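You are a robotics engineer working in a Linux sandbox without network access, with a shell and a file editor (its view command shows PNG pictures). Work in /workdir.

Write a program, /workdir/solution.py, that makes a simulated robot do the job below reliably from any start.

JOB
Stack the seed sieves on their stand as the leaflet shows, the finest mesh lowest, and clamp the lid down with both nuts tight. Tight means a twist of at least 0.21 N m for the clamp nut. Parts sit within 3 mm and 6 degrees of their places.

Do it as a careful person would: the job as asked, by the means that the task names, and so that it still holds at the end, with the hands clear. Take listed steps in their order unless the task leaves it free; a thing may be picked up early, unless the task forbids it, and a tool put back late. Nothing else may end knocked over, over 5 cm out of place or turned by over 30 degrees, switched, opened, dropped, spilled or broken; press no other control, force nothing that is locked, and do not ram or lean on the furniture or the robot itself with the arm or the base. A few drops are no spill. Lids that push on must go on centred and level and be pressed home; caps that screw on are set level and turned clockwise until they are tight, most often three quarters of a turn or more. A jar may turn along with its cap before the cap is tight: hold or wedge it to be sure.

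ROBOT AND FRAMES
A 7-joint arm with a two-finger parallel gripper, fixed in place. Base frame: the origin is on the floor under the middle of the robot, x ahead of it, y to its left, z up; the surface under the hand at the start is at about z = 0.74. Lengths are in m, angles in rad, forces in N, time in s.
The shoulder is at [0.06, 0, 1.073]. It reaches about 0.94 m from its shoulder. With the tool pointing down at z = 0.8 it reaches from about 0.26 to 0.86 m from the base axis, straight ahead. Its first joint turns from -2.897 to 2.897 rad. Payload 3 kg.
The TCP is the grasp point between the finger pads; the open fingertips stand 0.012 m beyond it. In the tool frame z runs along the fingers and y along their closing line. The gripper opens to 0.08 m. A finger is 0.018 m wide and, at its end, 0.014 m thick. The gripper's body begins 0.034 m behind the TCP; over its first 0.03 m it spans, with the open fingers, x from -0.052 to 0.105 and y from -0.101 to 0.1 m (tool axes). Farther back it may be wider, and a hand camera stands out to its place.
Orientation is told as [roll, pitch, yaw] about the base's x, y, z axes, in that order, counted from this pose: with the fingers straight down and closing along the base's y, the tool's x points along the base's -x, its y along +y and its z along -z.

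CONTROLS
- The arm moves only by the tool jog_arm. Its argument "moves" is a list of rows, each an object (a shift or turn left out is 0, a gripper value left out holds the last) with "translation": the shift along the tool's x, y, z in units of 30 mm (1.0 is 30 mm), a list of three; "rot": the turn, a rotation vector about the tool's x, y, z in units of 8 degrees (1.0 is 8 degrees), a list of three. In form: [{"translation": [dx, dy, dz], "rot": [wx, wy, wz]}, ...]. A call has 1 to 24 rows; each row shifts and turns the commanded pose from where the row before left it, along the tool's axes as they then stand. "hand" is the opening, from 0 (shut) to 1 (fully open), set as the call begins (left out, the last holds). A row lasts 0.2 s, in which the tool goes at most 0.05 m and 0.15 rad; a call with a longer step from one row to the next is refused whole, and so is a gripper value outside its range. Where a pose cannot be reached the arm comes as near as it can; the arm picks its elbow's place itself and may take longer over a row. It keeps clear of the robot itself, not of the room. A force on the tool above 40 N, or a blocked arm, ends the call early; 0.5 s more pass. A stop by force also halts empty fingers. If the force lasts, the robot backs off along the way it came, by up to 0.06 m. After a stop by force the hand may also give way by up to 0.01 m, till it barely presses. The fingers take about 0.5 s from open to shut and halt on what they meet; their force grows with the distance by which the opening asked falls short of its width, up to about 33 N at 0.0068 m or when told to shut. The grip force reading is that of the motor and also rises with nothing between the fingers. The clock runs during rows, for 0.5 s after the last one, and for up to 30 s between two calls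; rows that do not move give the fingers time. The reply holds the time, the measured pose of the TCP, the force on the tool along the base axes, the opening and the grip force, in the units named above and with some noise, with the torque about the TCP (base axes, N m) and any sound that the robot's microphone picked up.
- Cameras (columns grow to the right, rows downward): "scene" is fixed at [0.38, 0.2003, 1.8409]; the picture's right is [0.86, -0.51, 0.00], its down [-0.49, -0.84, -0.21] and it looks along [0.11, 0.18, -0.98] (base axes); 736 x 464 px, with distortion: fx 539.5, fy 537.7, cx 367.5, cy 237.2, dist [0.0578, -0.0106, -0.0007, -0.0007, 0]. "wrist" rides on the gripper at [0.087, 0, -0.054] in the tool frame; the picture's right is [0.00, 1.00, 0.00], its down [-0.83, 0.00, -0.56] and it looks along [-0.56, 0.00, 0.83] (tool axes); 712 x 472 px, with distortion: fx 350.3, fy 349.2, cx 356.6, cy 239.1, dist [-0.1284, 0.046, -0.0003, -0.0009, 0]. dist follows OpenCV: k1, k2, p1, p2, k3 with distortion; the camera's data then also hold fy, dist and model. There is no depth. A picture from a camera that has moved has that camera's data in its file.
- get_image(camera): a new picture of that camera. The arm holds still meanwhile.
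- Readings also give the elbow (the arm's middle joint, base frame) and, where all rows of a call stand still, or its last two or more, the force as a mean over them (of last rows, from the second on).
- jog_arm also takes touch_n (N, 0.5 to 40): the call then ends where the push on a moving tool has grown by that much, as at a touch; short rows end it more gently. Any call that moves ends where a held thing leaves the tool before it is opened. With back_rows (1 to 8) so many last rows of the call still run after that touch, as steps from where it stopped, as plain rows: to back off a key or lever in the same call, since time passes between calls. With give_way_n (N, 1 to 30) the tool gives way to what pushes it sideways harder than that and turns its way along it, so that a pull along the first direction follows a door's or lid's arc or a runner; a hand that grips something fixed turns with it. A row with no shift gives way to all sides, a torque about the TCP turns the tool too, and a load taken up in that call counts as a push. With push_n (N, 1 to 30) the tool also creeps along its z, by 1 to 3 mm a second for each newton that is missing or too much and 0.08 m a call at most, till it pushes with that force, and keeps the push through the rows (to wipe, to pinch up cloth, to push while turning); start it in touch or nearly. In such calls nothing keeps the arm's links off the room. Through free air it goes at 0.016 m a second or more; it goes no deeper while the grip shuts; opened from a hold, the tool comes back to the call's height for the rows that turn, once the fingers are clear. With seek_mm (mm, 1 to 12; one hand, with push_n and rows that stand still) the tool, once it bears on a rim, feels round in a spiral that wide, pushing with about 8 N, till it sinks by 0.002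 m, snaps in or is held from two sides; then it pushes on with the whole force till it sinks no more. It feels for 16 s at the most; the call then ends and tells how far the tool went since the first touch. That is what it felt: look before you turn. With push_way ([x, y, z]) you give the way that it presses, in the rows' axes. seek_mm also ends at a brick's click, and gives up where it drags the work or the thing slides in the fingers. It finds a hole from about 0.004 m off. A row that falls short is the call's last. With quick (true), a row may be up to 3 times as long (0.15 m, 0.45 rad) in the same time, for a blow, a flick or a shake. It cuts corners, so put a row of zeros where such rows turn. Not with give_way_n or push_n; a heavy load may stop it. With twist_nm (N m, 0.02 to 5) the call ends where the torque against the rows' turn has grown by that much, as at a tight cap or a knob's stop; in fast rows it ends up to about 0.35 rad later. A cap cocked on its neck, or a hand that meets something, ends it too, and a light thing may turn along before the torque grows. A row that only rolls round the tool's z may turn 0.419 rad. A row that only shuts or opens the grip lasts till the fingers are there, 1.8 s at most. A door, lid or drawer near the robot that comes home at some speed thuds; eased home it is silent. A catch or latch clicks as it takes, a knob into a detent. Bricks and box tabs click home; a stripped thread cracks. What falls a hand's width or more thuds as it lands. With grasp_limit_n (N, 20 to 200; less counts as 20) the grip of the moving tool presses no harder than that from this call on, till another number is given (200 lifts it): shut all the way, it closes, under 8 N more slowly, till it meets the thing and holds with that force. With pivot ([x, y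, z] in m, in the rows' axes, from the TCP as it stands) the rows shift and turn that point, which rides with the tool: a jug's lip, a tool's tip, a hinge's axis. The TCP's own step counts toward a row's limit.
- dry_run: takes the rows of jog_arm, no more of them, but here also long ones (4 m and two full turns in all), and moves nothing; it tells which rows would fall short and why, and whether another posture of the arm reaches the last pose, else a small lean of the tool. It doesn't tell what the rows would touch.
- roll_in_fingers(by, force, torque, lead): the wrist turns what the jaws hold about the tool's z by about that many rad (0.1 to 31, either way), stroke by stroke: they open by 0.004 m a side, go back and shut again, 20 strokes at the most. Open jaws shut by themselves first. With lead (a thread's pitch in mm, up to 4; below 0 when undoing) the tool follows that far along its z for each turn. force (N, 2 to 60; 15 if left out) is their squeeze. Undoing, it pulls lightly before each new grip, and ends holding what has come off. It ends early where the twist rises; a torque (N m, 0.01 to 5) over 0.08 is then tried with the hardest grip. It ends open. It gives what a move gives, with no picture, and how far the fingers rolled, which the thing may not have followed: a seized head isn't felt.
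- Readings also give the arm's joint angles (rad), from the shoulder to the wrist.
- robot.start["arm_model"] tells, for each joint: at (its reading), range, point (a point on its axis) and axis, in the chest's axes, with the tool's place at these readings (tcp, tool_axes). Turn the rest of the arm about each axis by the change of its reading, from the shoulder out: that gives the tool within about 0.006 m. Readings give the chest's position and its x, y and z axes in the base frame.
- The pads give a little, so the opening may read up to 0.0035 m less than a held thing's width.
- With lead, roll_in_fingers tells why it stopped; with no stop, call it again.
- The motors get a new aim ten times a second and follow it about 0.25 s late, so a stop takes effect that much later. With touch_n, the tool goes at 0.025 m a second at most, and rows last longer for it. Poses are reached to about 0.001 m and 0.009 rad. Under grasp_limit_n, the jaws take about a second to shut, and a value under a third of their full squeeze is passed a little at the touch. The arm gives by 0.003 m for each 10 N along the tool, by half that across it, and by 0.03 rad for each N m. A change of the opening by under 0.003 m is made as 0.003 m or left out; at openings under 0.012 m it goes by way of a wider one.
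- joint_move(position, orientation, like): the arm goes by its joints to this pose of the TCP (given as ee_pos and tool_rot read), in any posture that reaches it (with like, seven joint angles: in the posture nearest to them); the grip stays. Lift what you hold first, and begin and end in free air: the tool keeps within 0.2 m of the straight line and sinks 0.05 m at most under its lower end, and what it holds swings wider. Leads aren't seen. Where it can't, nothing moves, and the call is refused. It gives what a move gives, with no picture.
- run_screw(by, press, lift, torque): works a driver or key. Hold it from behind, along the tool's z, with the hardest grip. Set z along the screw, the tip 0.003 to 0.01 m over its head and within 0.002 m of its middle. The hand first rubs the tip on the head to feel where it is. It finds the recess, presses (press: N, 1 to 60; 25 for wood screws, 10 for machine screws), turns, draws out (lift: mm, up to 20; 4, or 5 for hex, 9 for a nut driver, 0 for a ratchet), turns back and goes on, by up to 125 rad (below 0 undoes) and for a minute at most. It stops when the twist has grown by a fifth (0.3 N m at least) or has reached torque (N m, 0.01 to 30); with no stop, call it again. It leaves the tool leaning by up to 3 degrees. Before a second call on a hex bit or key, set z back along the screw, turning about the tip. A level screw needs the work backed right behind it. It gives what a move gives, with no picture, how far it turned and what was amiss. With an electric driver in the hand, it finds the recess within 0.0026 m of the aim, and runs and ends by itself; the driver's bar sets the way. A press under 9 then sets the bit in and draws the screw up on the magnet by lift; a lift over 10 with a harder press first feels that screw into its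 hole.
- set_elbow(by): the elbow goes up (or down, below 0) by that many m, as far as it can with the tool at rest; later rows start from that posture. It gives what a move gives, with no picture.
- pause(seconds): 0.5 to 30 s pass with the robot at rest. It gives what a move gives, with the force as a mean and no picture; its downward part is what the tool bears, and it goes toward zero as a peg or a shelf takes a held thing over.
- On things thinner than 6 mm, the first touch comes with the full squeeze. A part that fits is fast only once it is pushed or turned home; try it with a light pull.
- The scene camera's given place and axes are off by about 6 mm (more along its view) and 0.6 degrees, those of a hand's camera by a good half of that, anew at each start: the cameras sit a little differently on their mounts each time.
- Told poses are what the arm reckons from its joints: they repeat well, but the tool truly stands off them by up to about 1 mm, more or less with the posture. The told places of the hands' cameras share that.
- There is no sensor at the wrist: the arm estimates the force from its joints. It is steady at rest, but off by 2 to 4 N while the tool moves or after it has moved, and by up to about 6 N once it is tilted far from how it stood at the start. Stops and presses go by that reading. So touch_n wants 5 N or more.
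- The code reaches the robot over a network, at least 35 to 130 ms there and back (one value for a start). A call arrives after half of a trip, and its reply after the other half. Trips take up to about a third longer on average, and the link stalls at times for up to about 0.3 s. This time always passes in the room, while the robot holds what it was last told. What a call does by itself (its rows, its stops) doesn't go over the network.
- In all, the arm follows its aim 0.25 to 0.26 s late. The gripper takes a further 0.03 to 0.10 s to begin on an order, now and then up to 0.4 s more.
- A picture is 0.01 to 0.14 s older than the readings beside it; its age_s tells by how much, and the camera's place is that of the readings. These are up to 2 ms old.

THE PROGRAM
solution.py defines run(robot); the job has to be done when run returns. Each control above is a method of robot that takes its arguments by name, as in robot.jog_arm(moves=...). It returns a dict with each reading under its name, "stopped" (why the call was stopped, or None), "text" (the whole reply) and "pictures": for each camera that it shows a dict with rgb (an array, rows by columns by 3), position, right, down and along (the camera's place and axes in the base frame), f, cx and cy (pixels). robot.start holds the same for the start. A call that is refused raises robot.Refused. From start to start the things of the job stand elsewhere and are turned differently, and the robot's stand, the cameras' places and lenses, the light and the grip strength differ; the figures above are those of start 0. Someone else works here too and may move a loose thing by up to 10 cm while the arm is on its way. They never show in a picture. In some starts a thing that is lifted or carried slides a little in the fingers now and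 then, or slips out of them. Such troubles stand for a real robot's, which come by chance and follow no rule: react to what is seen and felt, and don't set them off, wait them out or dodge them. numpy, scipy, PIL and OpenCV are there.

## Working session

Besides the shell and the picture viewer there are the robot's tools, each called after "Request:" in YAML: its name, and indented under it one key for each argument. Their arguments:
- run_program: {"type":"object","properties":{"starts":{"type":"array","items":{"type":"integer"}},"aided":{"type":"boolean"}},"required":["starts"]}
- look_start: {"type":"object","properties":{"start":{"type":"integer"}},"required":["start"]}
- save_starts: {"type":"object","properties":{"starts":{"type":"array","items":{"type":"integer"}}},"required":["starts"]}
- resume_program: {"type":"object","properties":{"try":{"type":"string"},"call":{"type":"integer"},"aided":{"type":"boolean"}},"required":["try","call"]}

Start 0 reads:
time: 0.0
ee_pos: [0.4093, 0.281, 1.0106]
tool_rot: [0.0, 0.0, 0.004]
ft_force: [0.0, 0.0, 0.0]
torque: [0.0, 0.0, 0.0]
width: 0.08
grasp_force: 0.0
joint angles: [0.674, -0.218, 0.003, 2.482, 0.0, 0.878, 0.674]
elbow: [0.0688, 0.008, 1.3991]
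chest position: [0.0002, -0.0, 1.073]
chest axes: [[1.0, 0.0004, 0.0], [-0.0004, 1.0, 0.0], [0.0, 0.0, 1.0]]
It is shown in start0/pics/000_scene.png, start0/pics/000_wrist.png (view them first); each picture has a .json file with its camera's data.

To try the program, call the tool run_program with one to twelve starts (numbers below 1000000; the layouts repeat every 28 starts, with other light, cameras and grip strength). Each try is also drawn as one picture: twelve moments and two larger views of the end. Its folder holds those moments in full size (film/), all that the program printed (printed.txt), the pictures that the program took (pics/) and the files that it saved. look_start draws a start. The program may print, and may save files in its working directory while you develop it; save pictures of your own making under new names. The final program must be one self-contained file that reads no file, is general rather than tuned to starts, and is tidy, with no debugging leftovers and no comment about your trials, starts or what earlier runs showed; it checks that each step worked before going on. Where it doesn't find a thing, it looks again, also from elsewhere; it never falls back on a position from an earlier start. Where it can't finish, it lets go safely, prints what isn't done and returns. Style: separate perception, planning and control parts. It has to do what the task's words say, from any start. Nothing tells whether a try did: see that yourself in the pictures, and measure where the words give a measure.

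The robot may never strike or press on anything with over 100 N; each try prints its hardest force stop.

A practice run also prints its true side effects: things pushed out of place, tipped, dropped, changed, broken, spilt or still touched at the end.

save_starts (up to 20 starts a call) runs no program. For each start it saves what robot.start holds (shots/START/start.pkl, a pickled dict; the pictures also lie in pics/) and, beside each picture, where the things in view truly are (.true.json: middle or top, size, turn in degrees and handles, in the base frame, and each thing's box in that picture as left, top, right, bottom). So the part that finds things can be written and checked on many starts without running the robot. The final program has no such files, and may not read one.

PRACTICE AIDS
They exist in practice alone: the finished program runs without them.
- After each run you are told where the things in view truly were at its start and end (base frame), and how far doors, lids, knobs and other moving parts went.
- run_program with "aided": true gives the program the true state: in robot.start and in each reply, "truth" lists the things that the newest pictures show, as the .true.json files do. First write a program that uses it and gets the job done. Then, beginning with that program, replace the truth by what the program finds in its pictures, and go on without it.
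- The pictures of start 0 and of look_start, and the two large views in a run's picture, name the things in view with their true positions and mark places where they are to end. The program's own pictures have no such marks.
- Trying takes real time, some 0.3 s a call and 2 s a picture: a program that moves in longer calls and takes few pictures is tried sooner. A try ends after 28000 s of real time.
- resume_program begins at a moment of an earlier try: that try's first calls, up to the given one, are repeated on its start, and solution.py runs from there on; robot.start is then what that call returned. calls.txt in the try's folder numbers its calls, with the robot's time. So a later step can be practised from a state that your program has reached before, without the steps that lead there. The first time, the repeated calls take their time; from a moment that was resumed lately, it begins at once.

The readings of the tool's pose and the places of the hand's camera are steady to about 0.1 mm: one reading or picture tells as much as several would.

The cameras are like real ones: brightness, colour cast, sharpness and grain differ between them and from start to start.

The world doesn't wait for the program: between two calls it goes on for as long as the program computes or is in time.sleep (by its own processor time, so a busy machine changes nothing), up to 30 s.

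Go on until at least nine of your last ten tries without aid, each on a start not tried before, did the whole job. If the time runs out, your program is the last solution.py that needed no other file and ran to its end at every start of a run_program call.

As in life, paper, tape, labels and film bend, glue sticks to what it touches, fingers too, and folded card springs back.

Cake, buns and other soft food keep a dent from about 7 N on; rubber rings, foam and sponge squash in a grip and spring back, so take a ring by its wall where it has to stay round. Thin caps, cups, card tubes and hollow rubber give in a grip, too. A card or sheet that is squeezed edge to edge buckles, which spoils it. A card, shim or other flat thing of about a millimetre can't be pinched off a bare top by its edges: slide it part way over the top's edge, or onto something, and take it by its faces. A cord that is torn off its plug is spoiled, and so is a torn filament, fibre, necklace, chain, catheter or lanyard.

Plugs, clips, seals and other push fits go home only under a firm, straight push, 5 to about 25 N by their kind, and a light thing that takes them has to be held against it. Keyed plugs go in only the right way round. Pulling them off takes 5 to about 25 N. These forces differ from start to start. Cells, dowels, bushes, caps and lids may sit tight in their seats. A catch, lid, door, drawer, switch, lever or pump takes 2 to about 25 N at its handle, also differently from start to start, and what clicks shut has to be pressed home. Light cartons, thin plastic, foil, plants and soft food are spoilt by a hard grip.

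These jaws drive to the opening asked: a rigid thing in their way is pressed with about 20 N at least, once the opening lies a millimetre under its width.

```bash
cd /workdir; ls -laR . | head -50; cat start0/pics/*.json; nproc; python3 -c "import cv2,numpy,scipy;print(cv2.__version__,numpy.__version__,scipy.__version__)"
```

```text
.:
total 16
drwxr-xr-x  4 agent agent 4096 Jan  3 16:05 .
drwxr-xr-x 22 root  root  4096 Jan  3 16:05 ..
drwxr-xr-x  2 agent agent 4096 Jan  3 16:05 pics
drwxr-xr-x  3 agent agent 4096 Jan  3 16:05 start0

./pics:
total 8
drwxr-xr-x 2 agent agent 4096 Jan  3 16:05 .
drwxr-xr-x 4 agent agent 4096 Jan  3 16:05 ..

./start0:
total 12
drwxr-xr-x 3 agent agent 4096 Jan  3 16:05 .
drwxr-xr-x 4 agent agent 4096 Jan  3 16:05 ..
drwxr-xr-x 2 agent agent 4096 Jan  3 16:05 pics

./start0/pics:
total 1000
drwxr-xr-x 2 agent agent   4096 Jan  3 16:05 .
drwxr-xr-x 3 agent agent   4096 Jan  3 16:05 ..
-rw-r--r-- 1 agent agent    275 Jan  1  1970 000_scene.json
-rw-r--r-- 1 agent agent 559226 Jan  1  1970 000_scene.png
-rw-r--r-- 1 agent agent    275 Jan  1  1970 000_wrist.json
-rw-r--r-- 1 agent agent 443935 Jan  1  1970 000_wrist.png
{"position": [0.38, 0.2003, 1.8409], "right": [0.863, -0.5051, 0.0], "down": [-0.4938, -0.8438, -0.2102], "along": [0.1062, 0.1814, -0.9777], "f": 539.5, "cx": 367.5, "cy": 237.2, "fy": 537.7, "dist": [0.0578, -0.0106, -0.0007, -0.0007, 0], "model": "radial", "age_s": 0.054}{"position": [0.3237, 0.2808, 1.0638], "right": [-0.0039, 1.0, -0.0007], "down": [0.8267, 0.0036, 0.5628], "along": [0.5628, 0.0016, -0.8267], "f": 350.3, "cx": 356.6, "cy": 239.1, "fy": 349.2, "dist": [-0.1284, 0.046, -0.0003, -0.0009, 0], "model": "radial", "age_s": 0.035}2
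4.12.0 2.3.5 1.16.1
```

View /workdir/start0/pics/000_scene.png

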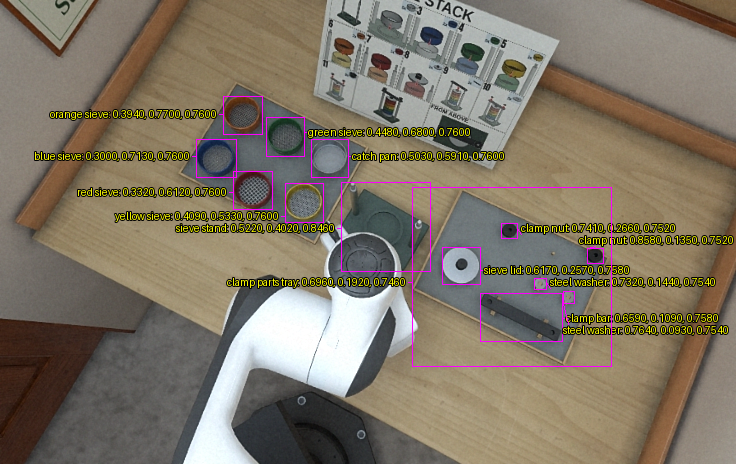

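View /workdir/start0/pics/000_wrist.png

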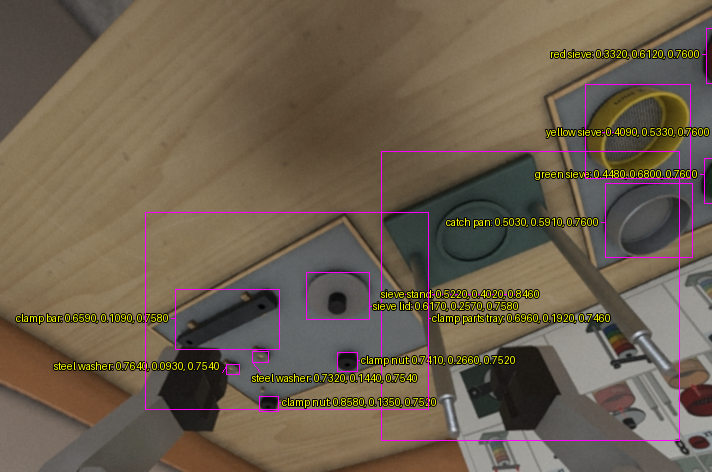

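Request:
save_starts:
  starts: [0,1,2,3,4,5,6,7,8,9,10,11,12,13]

```text
shots/0: start.pkl, pics/000_scene.true.json, pics/000_wrist.true.json
shots/1: start.pkl, pics/000_scene.true.json, pics/000_wrist.true.json
shots/2: start.pkl, pics/000_scene.true.json, pics/000_wrist.true.json
shots/3: start.pkl, pics/000_scene.true.json, pics/000_wrist.true.json
shots/4: start.pkl, pics/000_scene.true.json, pics/000_wrist.true.json
shots/5: start.pkl, pics/000_scene.true.json, pics/000_wrist.true.json
shots/6: start.pkl, pics/000_scene.true.json, pics/000_wrist.true.json
shots/7: start.pkl, pics/000_scene.true.json, pics/000_wrist.true.json
shots/8: start.pkl, pics/000_scene.true.json, pics/000_wrist.true.json
shots/9: start.pkl, pics/000_scene.true.json, pics/000_wrist.true.json
shots/10: start.pkl, pics/000_scene.true.json, pics/000_wrist.true.json
shots/11: start.pkl, pics/000_scene.true.json, pics/000_wrist.true.json
shots/12: start.pkl, pics/000_scene.true.json, pics/000_wrist.true.json
shots/13: start.pkl, pics/000_scene.true.json, pics/000_wrist.true.json
```

```bash
cd /workdir; ls -R shots/0; cat shots/0/pics/000_scene.true.json; echo; python3 -c "
import pickle
d=pickle.load(open('shots/0/start.pkl','rb'))
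for k,v in d.items():
    if k=='pictures':
        for c,p in v.items(): print(c,{a:(b if a!='rgb' else b.shape) for a,b in p.items()})
    else: print(k,v)
"
```

```text
shots/0:
pics
start.pkl

shots/0/pics:
000_scene.json
000_scene.png
000_scene.true.json
000_wrist.json
000_wrist.png
000_wrist.true.json
{"time_s": 0.0, "things": [{"name": "sieve stand", "centre": [0.522, 0.402, 0.846], "size": [0.16, 0.11, 0.213], "yaw": -62.0, "tilt": 0, "foot_top_z": [0.74, 0.953], "box": [341, 182, 430, 271]}, {"name": "catch pan", "centre": [0.503, 0.591, 0.76], "size": [0.077, 0.077, 0.03], "yaw": -59.0, "tilt": 0, "foot_top_z": [0.745, 0.775], "box": [311, 139, 348, 177]}, {"name": "blue sieve", "centre": [0.3, 0.713, 0.76], "size": [0.077, 0.077, 0.03], "yaw": -59.0, "tilt": 0, "foot_top_z": [0.745, 0.775], "box": [196, 139, 236, 177]}, {"name": "green sieve", "centre": [0.448, 0.68, 0.76], "size": [0.077, 0.077, 0.03], "yaw": -59.0, "tilt": 0, "foot_top_z": [0.745, 0.775], "box": [266, 117, 304, 156]}, {"name": "yellow sieve", "centre": [0.409, 0.533, 0.76], "size": [0.077, 0.077, 0.03], "yaw": -59.0, "tilt": 0, "foot_top_z": [0.745, 0.775], "box": [285, 183, 323, 222]}, {"name": "orange sieve", "centre": [0.394, 0.77, 0.76], "size": [0.077, 0.077, 0.03], "yaw": -59.0, "tilt": 0, "foot_top_z": [0.745, 0.775], "box": [223, 96, 262, 134]}, {"name": "red sieve", "centre": [0.332, 0.612, 0.76], "size": [0.077, 0.077, 0.03], "yaw": -80.0, "tilt": 0, "foot_top_z": [0.745, 0.775], "box": [233, 171, 272, 209]}, {"name": "sieve lid", "centre": [0.617, 0.257, 0.758], "size": [0.076, 0.076, 0.027], "yaw": 130.0, "tilt": 0, "foot_top_z": [0.745, 0.772], "box": [442, 247, 480, 284]}, {"name": "clamp bar", "centre": [0.659, 0.109, 0.758], "size": [0.162, 0.024, 0.01], "yaw": -58.0, "tilt":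 0, "foot_top_z": [0.753, 0.763], "box": [480, 293, 562, 341]}, {"name": "steel washer", "centre": [0.732, 0.144, 0.754], "size": [0.022, 0.022, 0.002], "yaw": -58.0, "tilt": 0, "foot_top_z": [0.753, 0.755], "box": [534, 278, 546, 289]}, {"name": "steel washer", "centre": [0.764, 0.093, 0.754], "size": [0.022, 0.022, 0.002], "yaw": -58.0, "tilt": 0, "foot_top_z": [0.753, 0.755], "box": [563, 291, 574, 303]}, {"name": "clamp nut", "centre": [0.858, 0.135, 0.752], "size": [0.028, 0.028, 0.015], "yaw": -131.0, "tilt": 0, "foot_top_z": [0.745, 0.76], "box": [587, 248, 603, 263]}, {"name": "clamp nut", "centre": [0.741, 0.266, 0.752], "size": [0.028, 0.028, 0.015], "yaw": -6.0, "tilt": 0, "foot_top_z": [0.745, 0.76], "box": [501, 223, 517, 238]}, {"name": "clamp parts tray", "centre": [0.696, 0.192, 0.746], "size": [0.33, 0.24, 0.013], "yaw": -58.0, "tilt": 0, "foot_top_z": [0.74, 0.753], "box": [412, 187, 611, 366]}]}
stopped None
text time: 0.0
ee_pos: [0.4093, 0.281, 1.0106]
tool_rot: [0.0, 0.0, 0.004]
ft_force: [0.0, 0.0, 0.0]
torque: [0.0, 0.0, 0.0]
width: 0.08
grasp_force: 0.0
joint angles: [0.674, -0.218, 0.003, 2.482, 0.0, 0.878, 0.674]
elbow: [0.0688, 0.008, 1.3991]
chest position: [0.0002, -0.0, 1.073]
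chest axes: [[1.0, 0.0004, 0.0], [-0.0004, 1.0, 0.0], [0.0, 0.0, 1.0]]
time 0.0
ee_pos [0.4093, 0.281, 1.0106]
tool_rot [0.0, 0.0, 0.004]
ft_force [0.0, 0.0, 0.0]
torque [0.0, 0.0, 0.0]
width 0.08
grasp_force 0.0
joint angles [0.674, -0.218, 0.003, 2.482, 0.0, 0.878, 0.674]
elbow [0.0688, 0.008, 1.3991]
chest position [0.0002, -0.0, 1.073]
chest axes [[1.0, 0.0004, 0.0], [-0.0004, 1.0, 0.0], [0.0, 0.0, 1.0]]
scene {'position': array([0.38  , 0.2003, 1.8409]), 'right': array([ 0.863 , -0.5051,  0.    ]), 'down': array([-0.4938, -0.8438, -0.2102]), 'along': array([ 0.1062,  0.1814, -0.9777]), 'f': 539.5, 'cx': 367.5, 'cy': 237.2, 'fy': 537.7, 'dist': array([ 0.0578, -0.0106, -0.0007, -0.0007,  0.    ]), 'model': 'radial', 'age_s': 0.054, 'rgb': (464, 736, 3)}
wrist {'position': array([0.3237, 0.2808, 1.0638]), 'right': array([-3.9e-03,  1.0e+00, -7.0e-04]), 'down': array([0.8267, 0.0036, 0.5628]), 'along': array([ 0.5628,  0.0016, -0.8267]), 'f': 350.3, 'cx': 356.6, 'cy': 239.1, 'fy': 349.2, 'dist': array([-0.1284,  0.046 , -0.0003, -0.0009,  0.    ]), 'model': 'radial', 'age_s': 0.035, 'rgb': (472, 712, 3)}
arm_model {'at': [0.67335, -0.21799, 0.00419, 2.48133, 0.00017, 0.8786, 0.67405], 'range': [[-2.86234, 2.86234], [-1.72788, 1.72788], [-2.86234, 2.86234], [0.10472, 3.03687], [-2.86234, 2.86234], [-0.57596, 3.12414], [-3.64774, 2.07694]], 'point': [[0.06, 0.0, 0.0], [0.06, 0.0, 0.0], [0.0066, -0.0426, 0.3085], [0.0693, 0.0079, 0.3264], [0.3408, 0.226, 0.1447], [0.3408, 0.226, 0.1447], [0.4094, 0.281, 0.0376]], 'axis': [[0.0, 0.0, 1.0], [-0.6236, 0.7817, 0.0], [-0.169, -0.1348, 0.9763], [-0.6267, 0.7792, -0.0009], [0.6, 0.4819, -0.6385], [-0.6266, 0.7793, -0.0007], [0.0001, -0.0008, -1.0]], 'slides': [False, False, False, False, False, False, False], 'tcp': [0.4094, 0.281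, -0.0624], 'tool_axes': [[-1.0, -0.0032, -0.0001], [-0.0032, 1.0, -0.0008], [0.0001, -0.0008, -1.0]]}
```

```bash
cd /workdir; mkdir -p v; python3 -c "
import cv2,numpy as np
ims=[cv2.imread(f'shots/{i}/pics/000_scene.png') for i in range(14)]
print([i.shape for i in ims])
ims=[cv2.resize(i,(736,464)) for i in ims]
cv2.imwrite('v/a.png',np.vstack([np.hstack(ims[i:i+2]) for i in (0,2,4)]))
cv2.imwrite('v/b.png',np.vstack([np.hstack(ims[i:i+2]) for i in (6,8,10,12)]))
"
```

```text
[(464, 736, 3), (464, 736, 3), (464, 736, 3), (464, 736, 3), (464, 736, 3), (464, 736, 3), (464, 736, 3), (464, 736, 3), (464, 736, 3), (464, 736, 3), (464, 736, 3), (464, 736, 3), (464, 736, 3), (464, 736, 3)]
```

View /workdir/v/a.png

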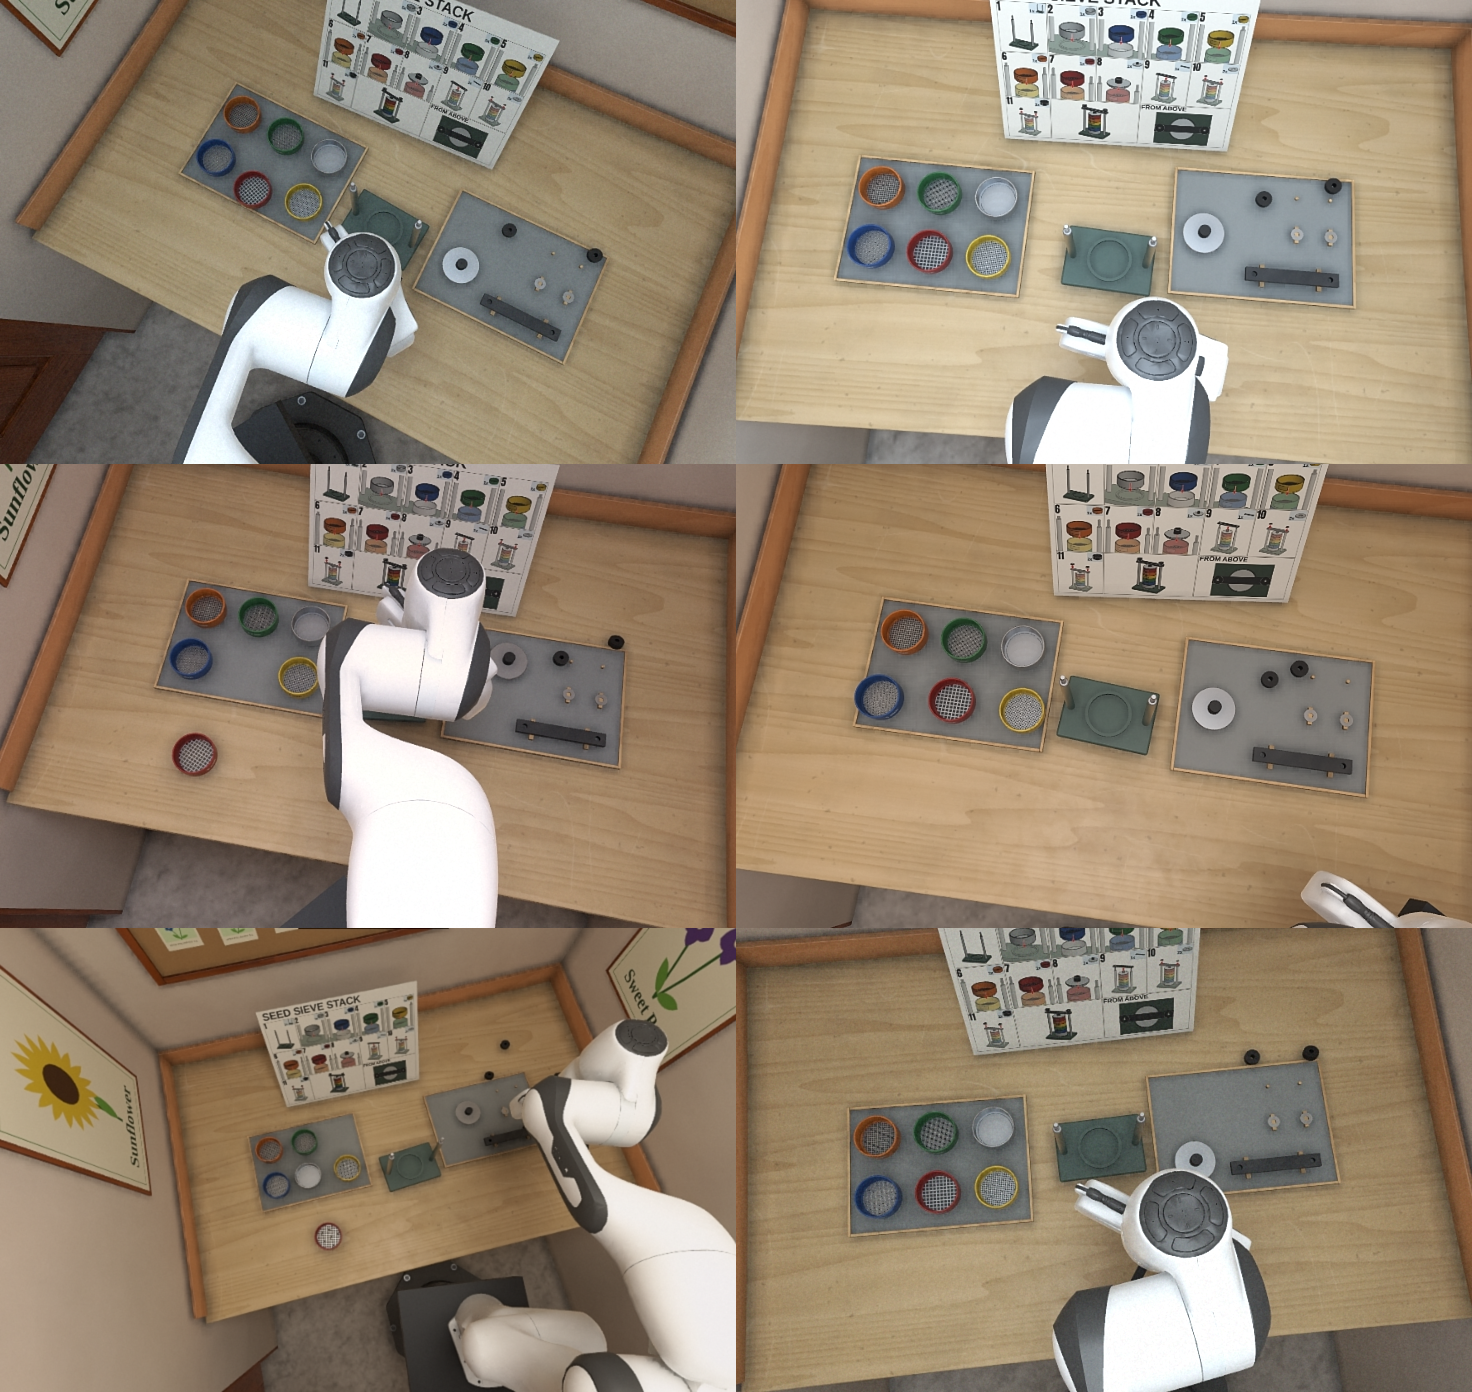

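View /workdir/v/b.png

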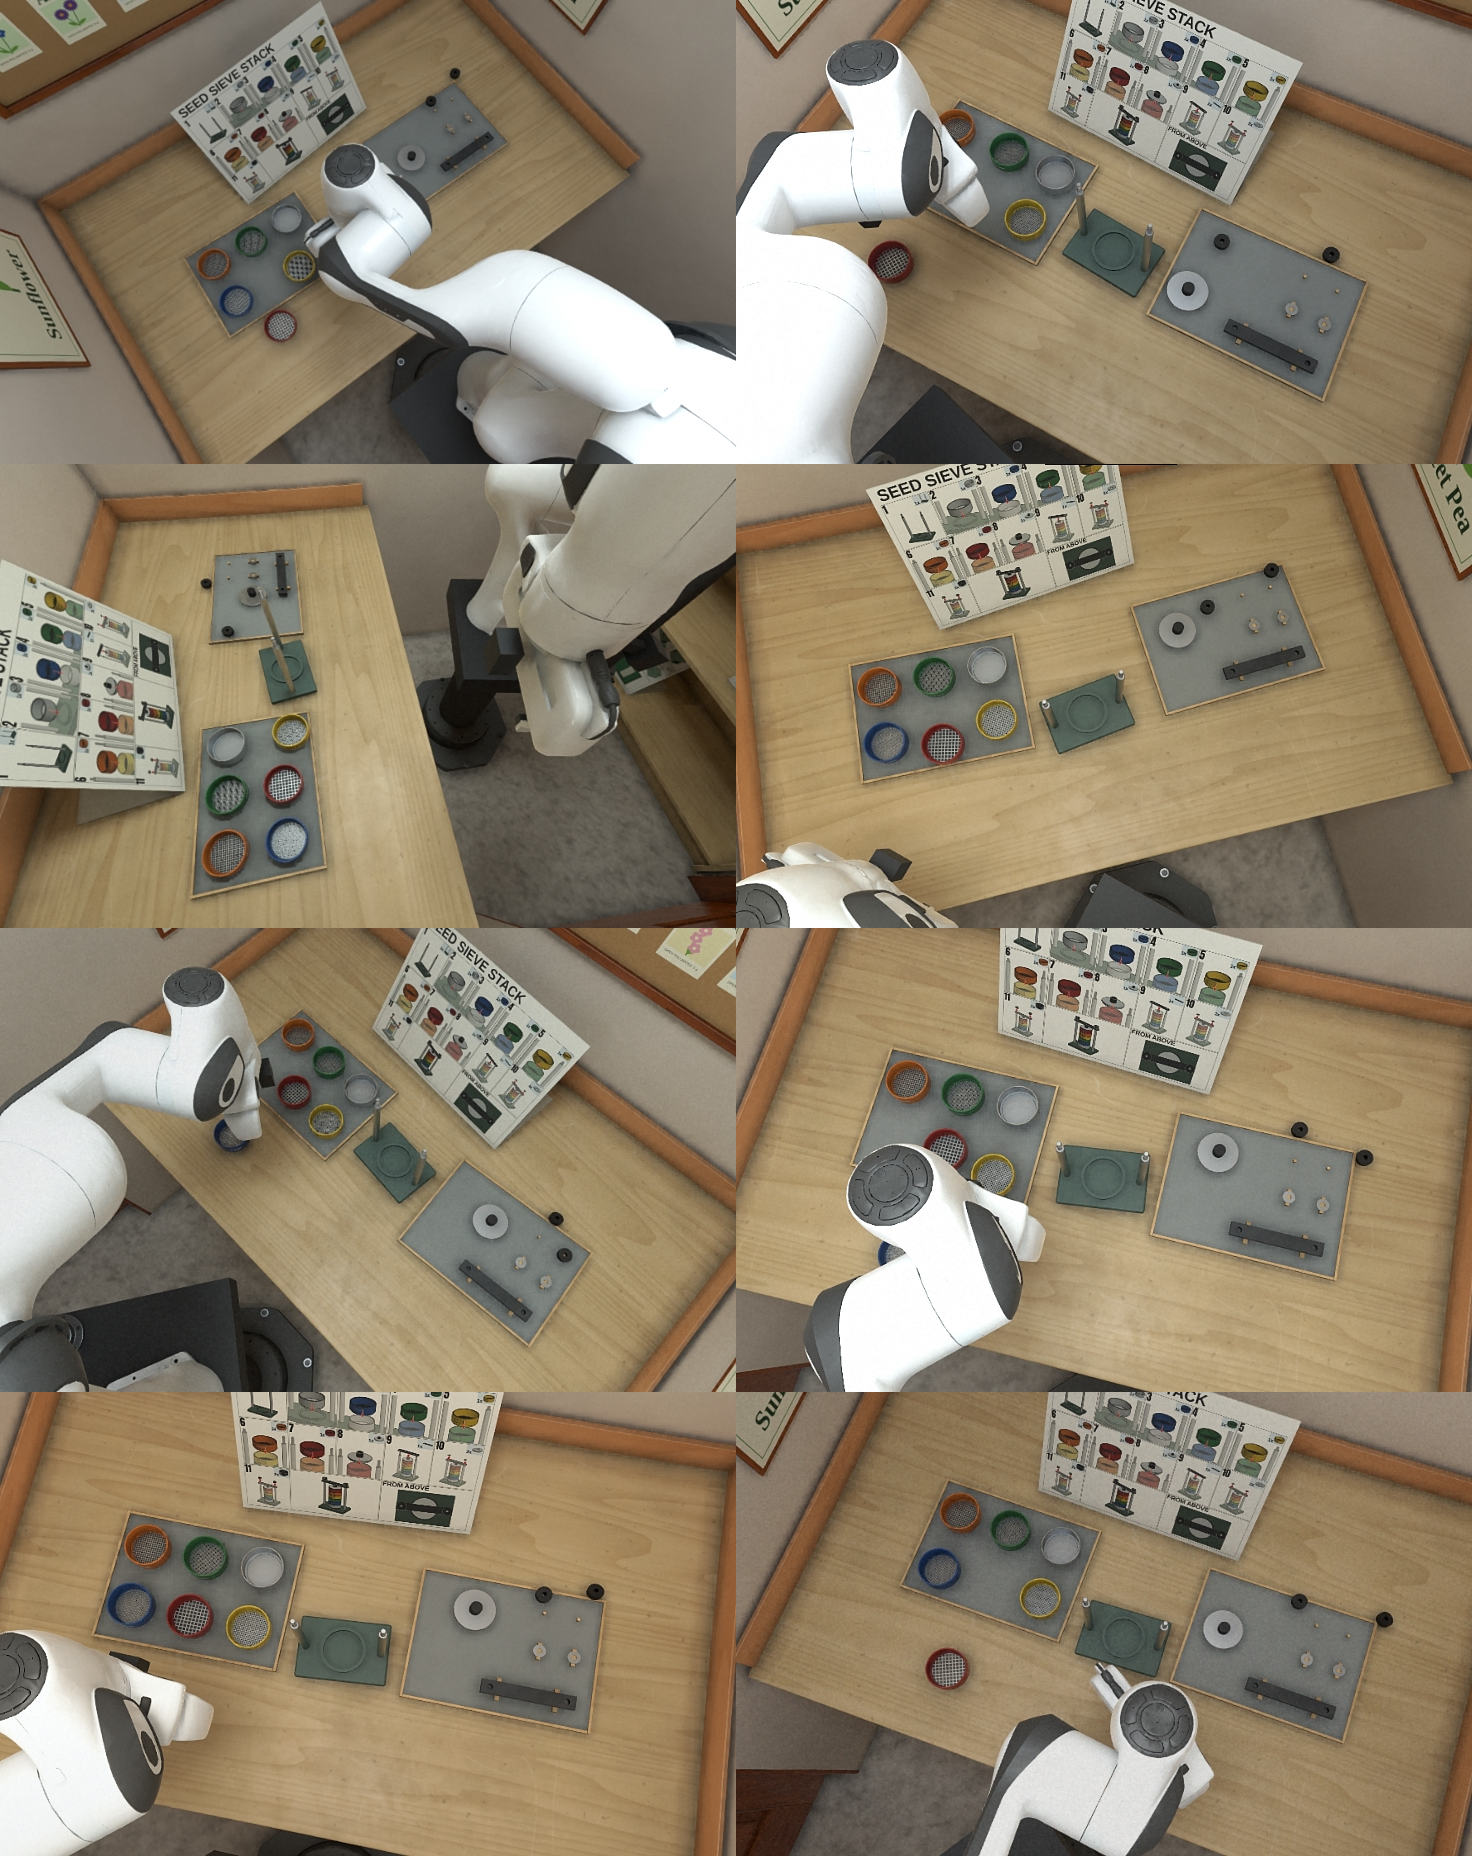

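Request:
save_starts:
  starts: [14,15,16,17,18,19,20,21,22,23,24,25,26,27]

```text
shots/14: start.pkl, pics/000_scene.true.json, pics/000_wrist.true.json
shots/15: start.pkl, pics/000_scene.true.json, pics/000_wrist.true.json
shots/16: start.pkl, pics/000_scene.true.json, pics/000_wrist.true.json
shots/17: start.pkl, pics/000_scene.true.json, pics/000_wrist.true.json
shots/18: start.pkl, pics/000_scene.true.json, pics/000_wrist.true.json
shots/19: start.pkl, pics/000_scene.true.json, pics/000_wrist.true.json
shots/20: start.pkl, pics/000_scene.true.json, pics/000_wrist.true.json
shots/21: start.pkl, pics/000_scene.true.json, pics/000_wrist.true.json
shots/22: start.pkl, pics/000_scene.true.json, pics/000_wrist.true.json
shots/23: start.pkl, pics/000_scene.true.json, pics/000_wrist.true.json
shots/24: start.pkl, pics/000_scene.true.json, pics/000_wrist.true.json
shots/25: start.pkl, pics/000_scene.true.json, pics/000_wrist.true.json
shots/26: start.pkl, pics/000_scene.true.json, pics/000_wrist.true.json
shots/27: start.pkl, pics/000_scene.true.json, pics/000_wrist.true.json
```

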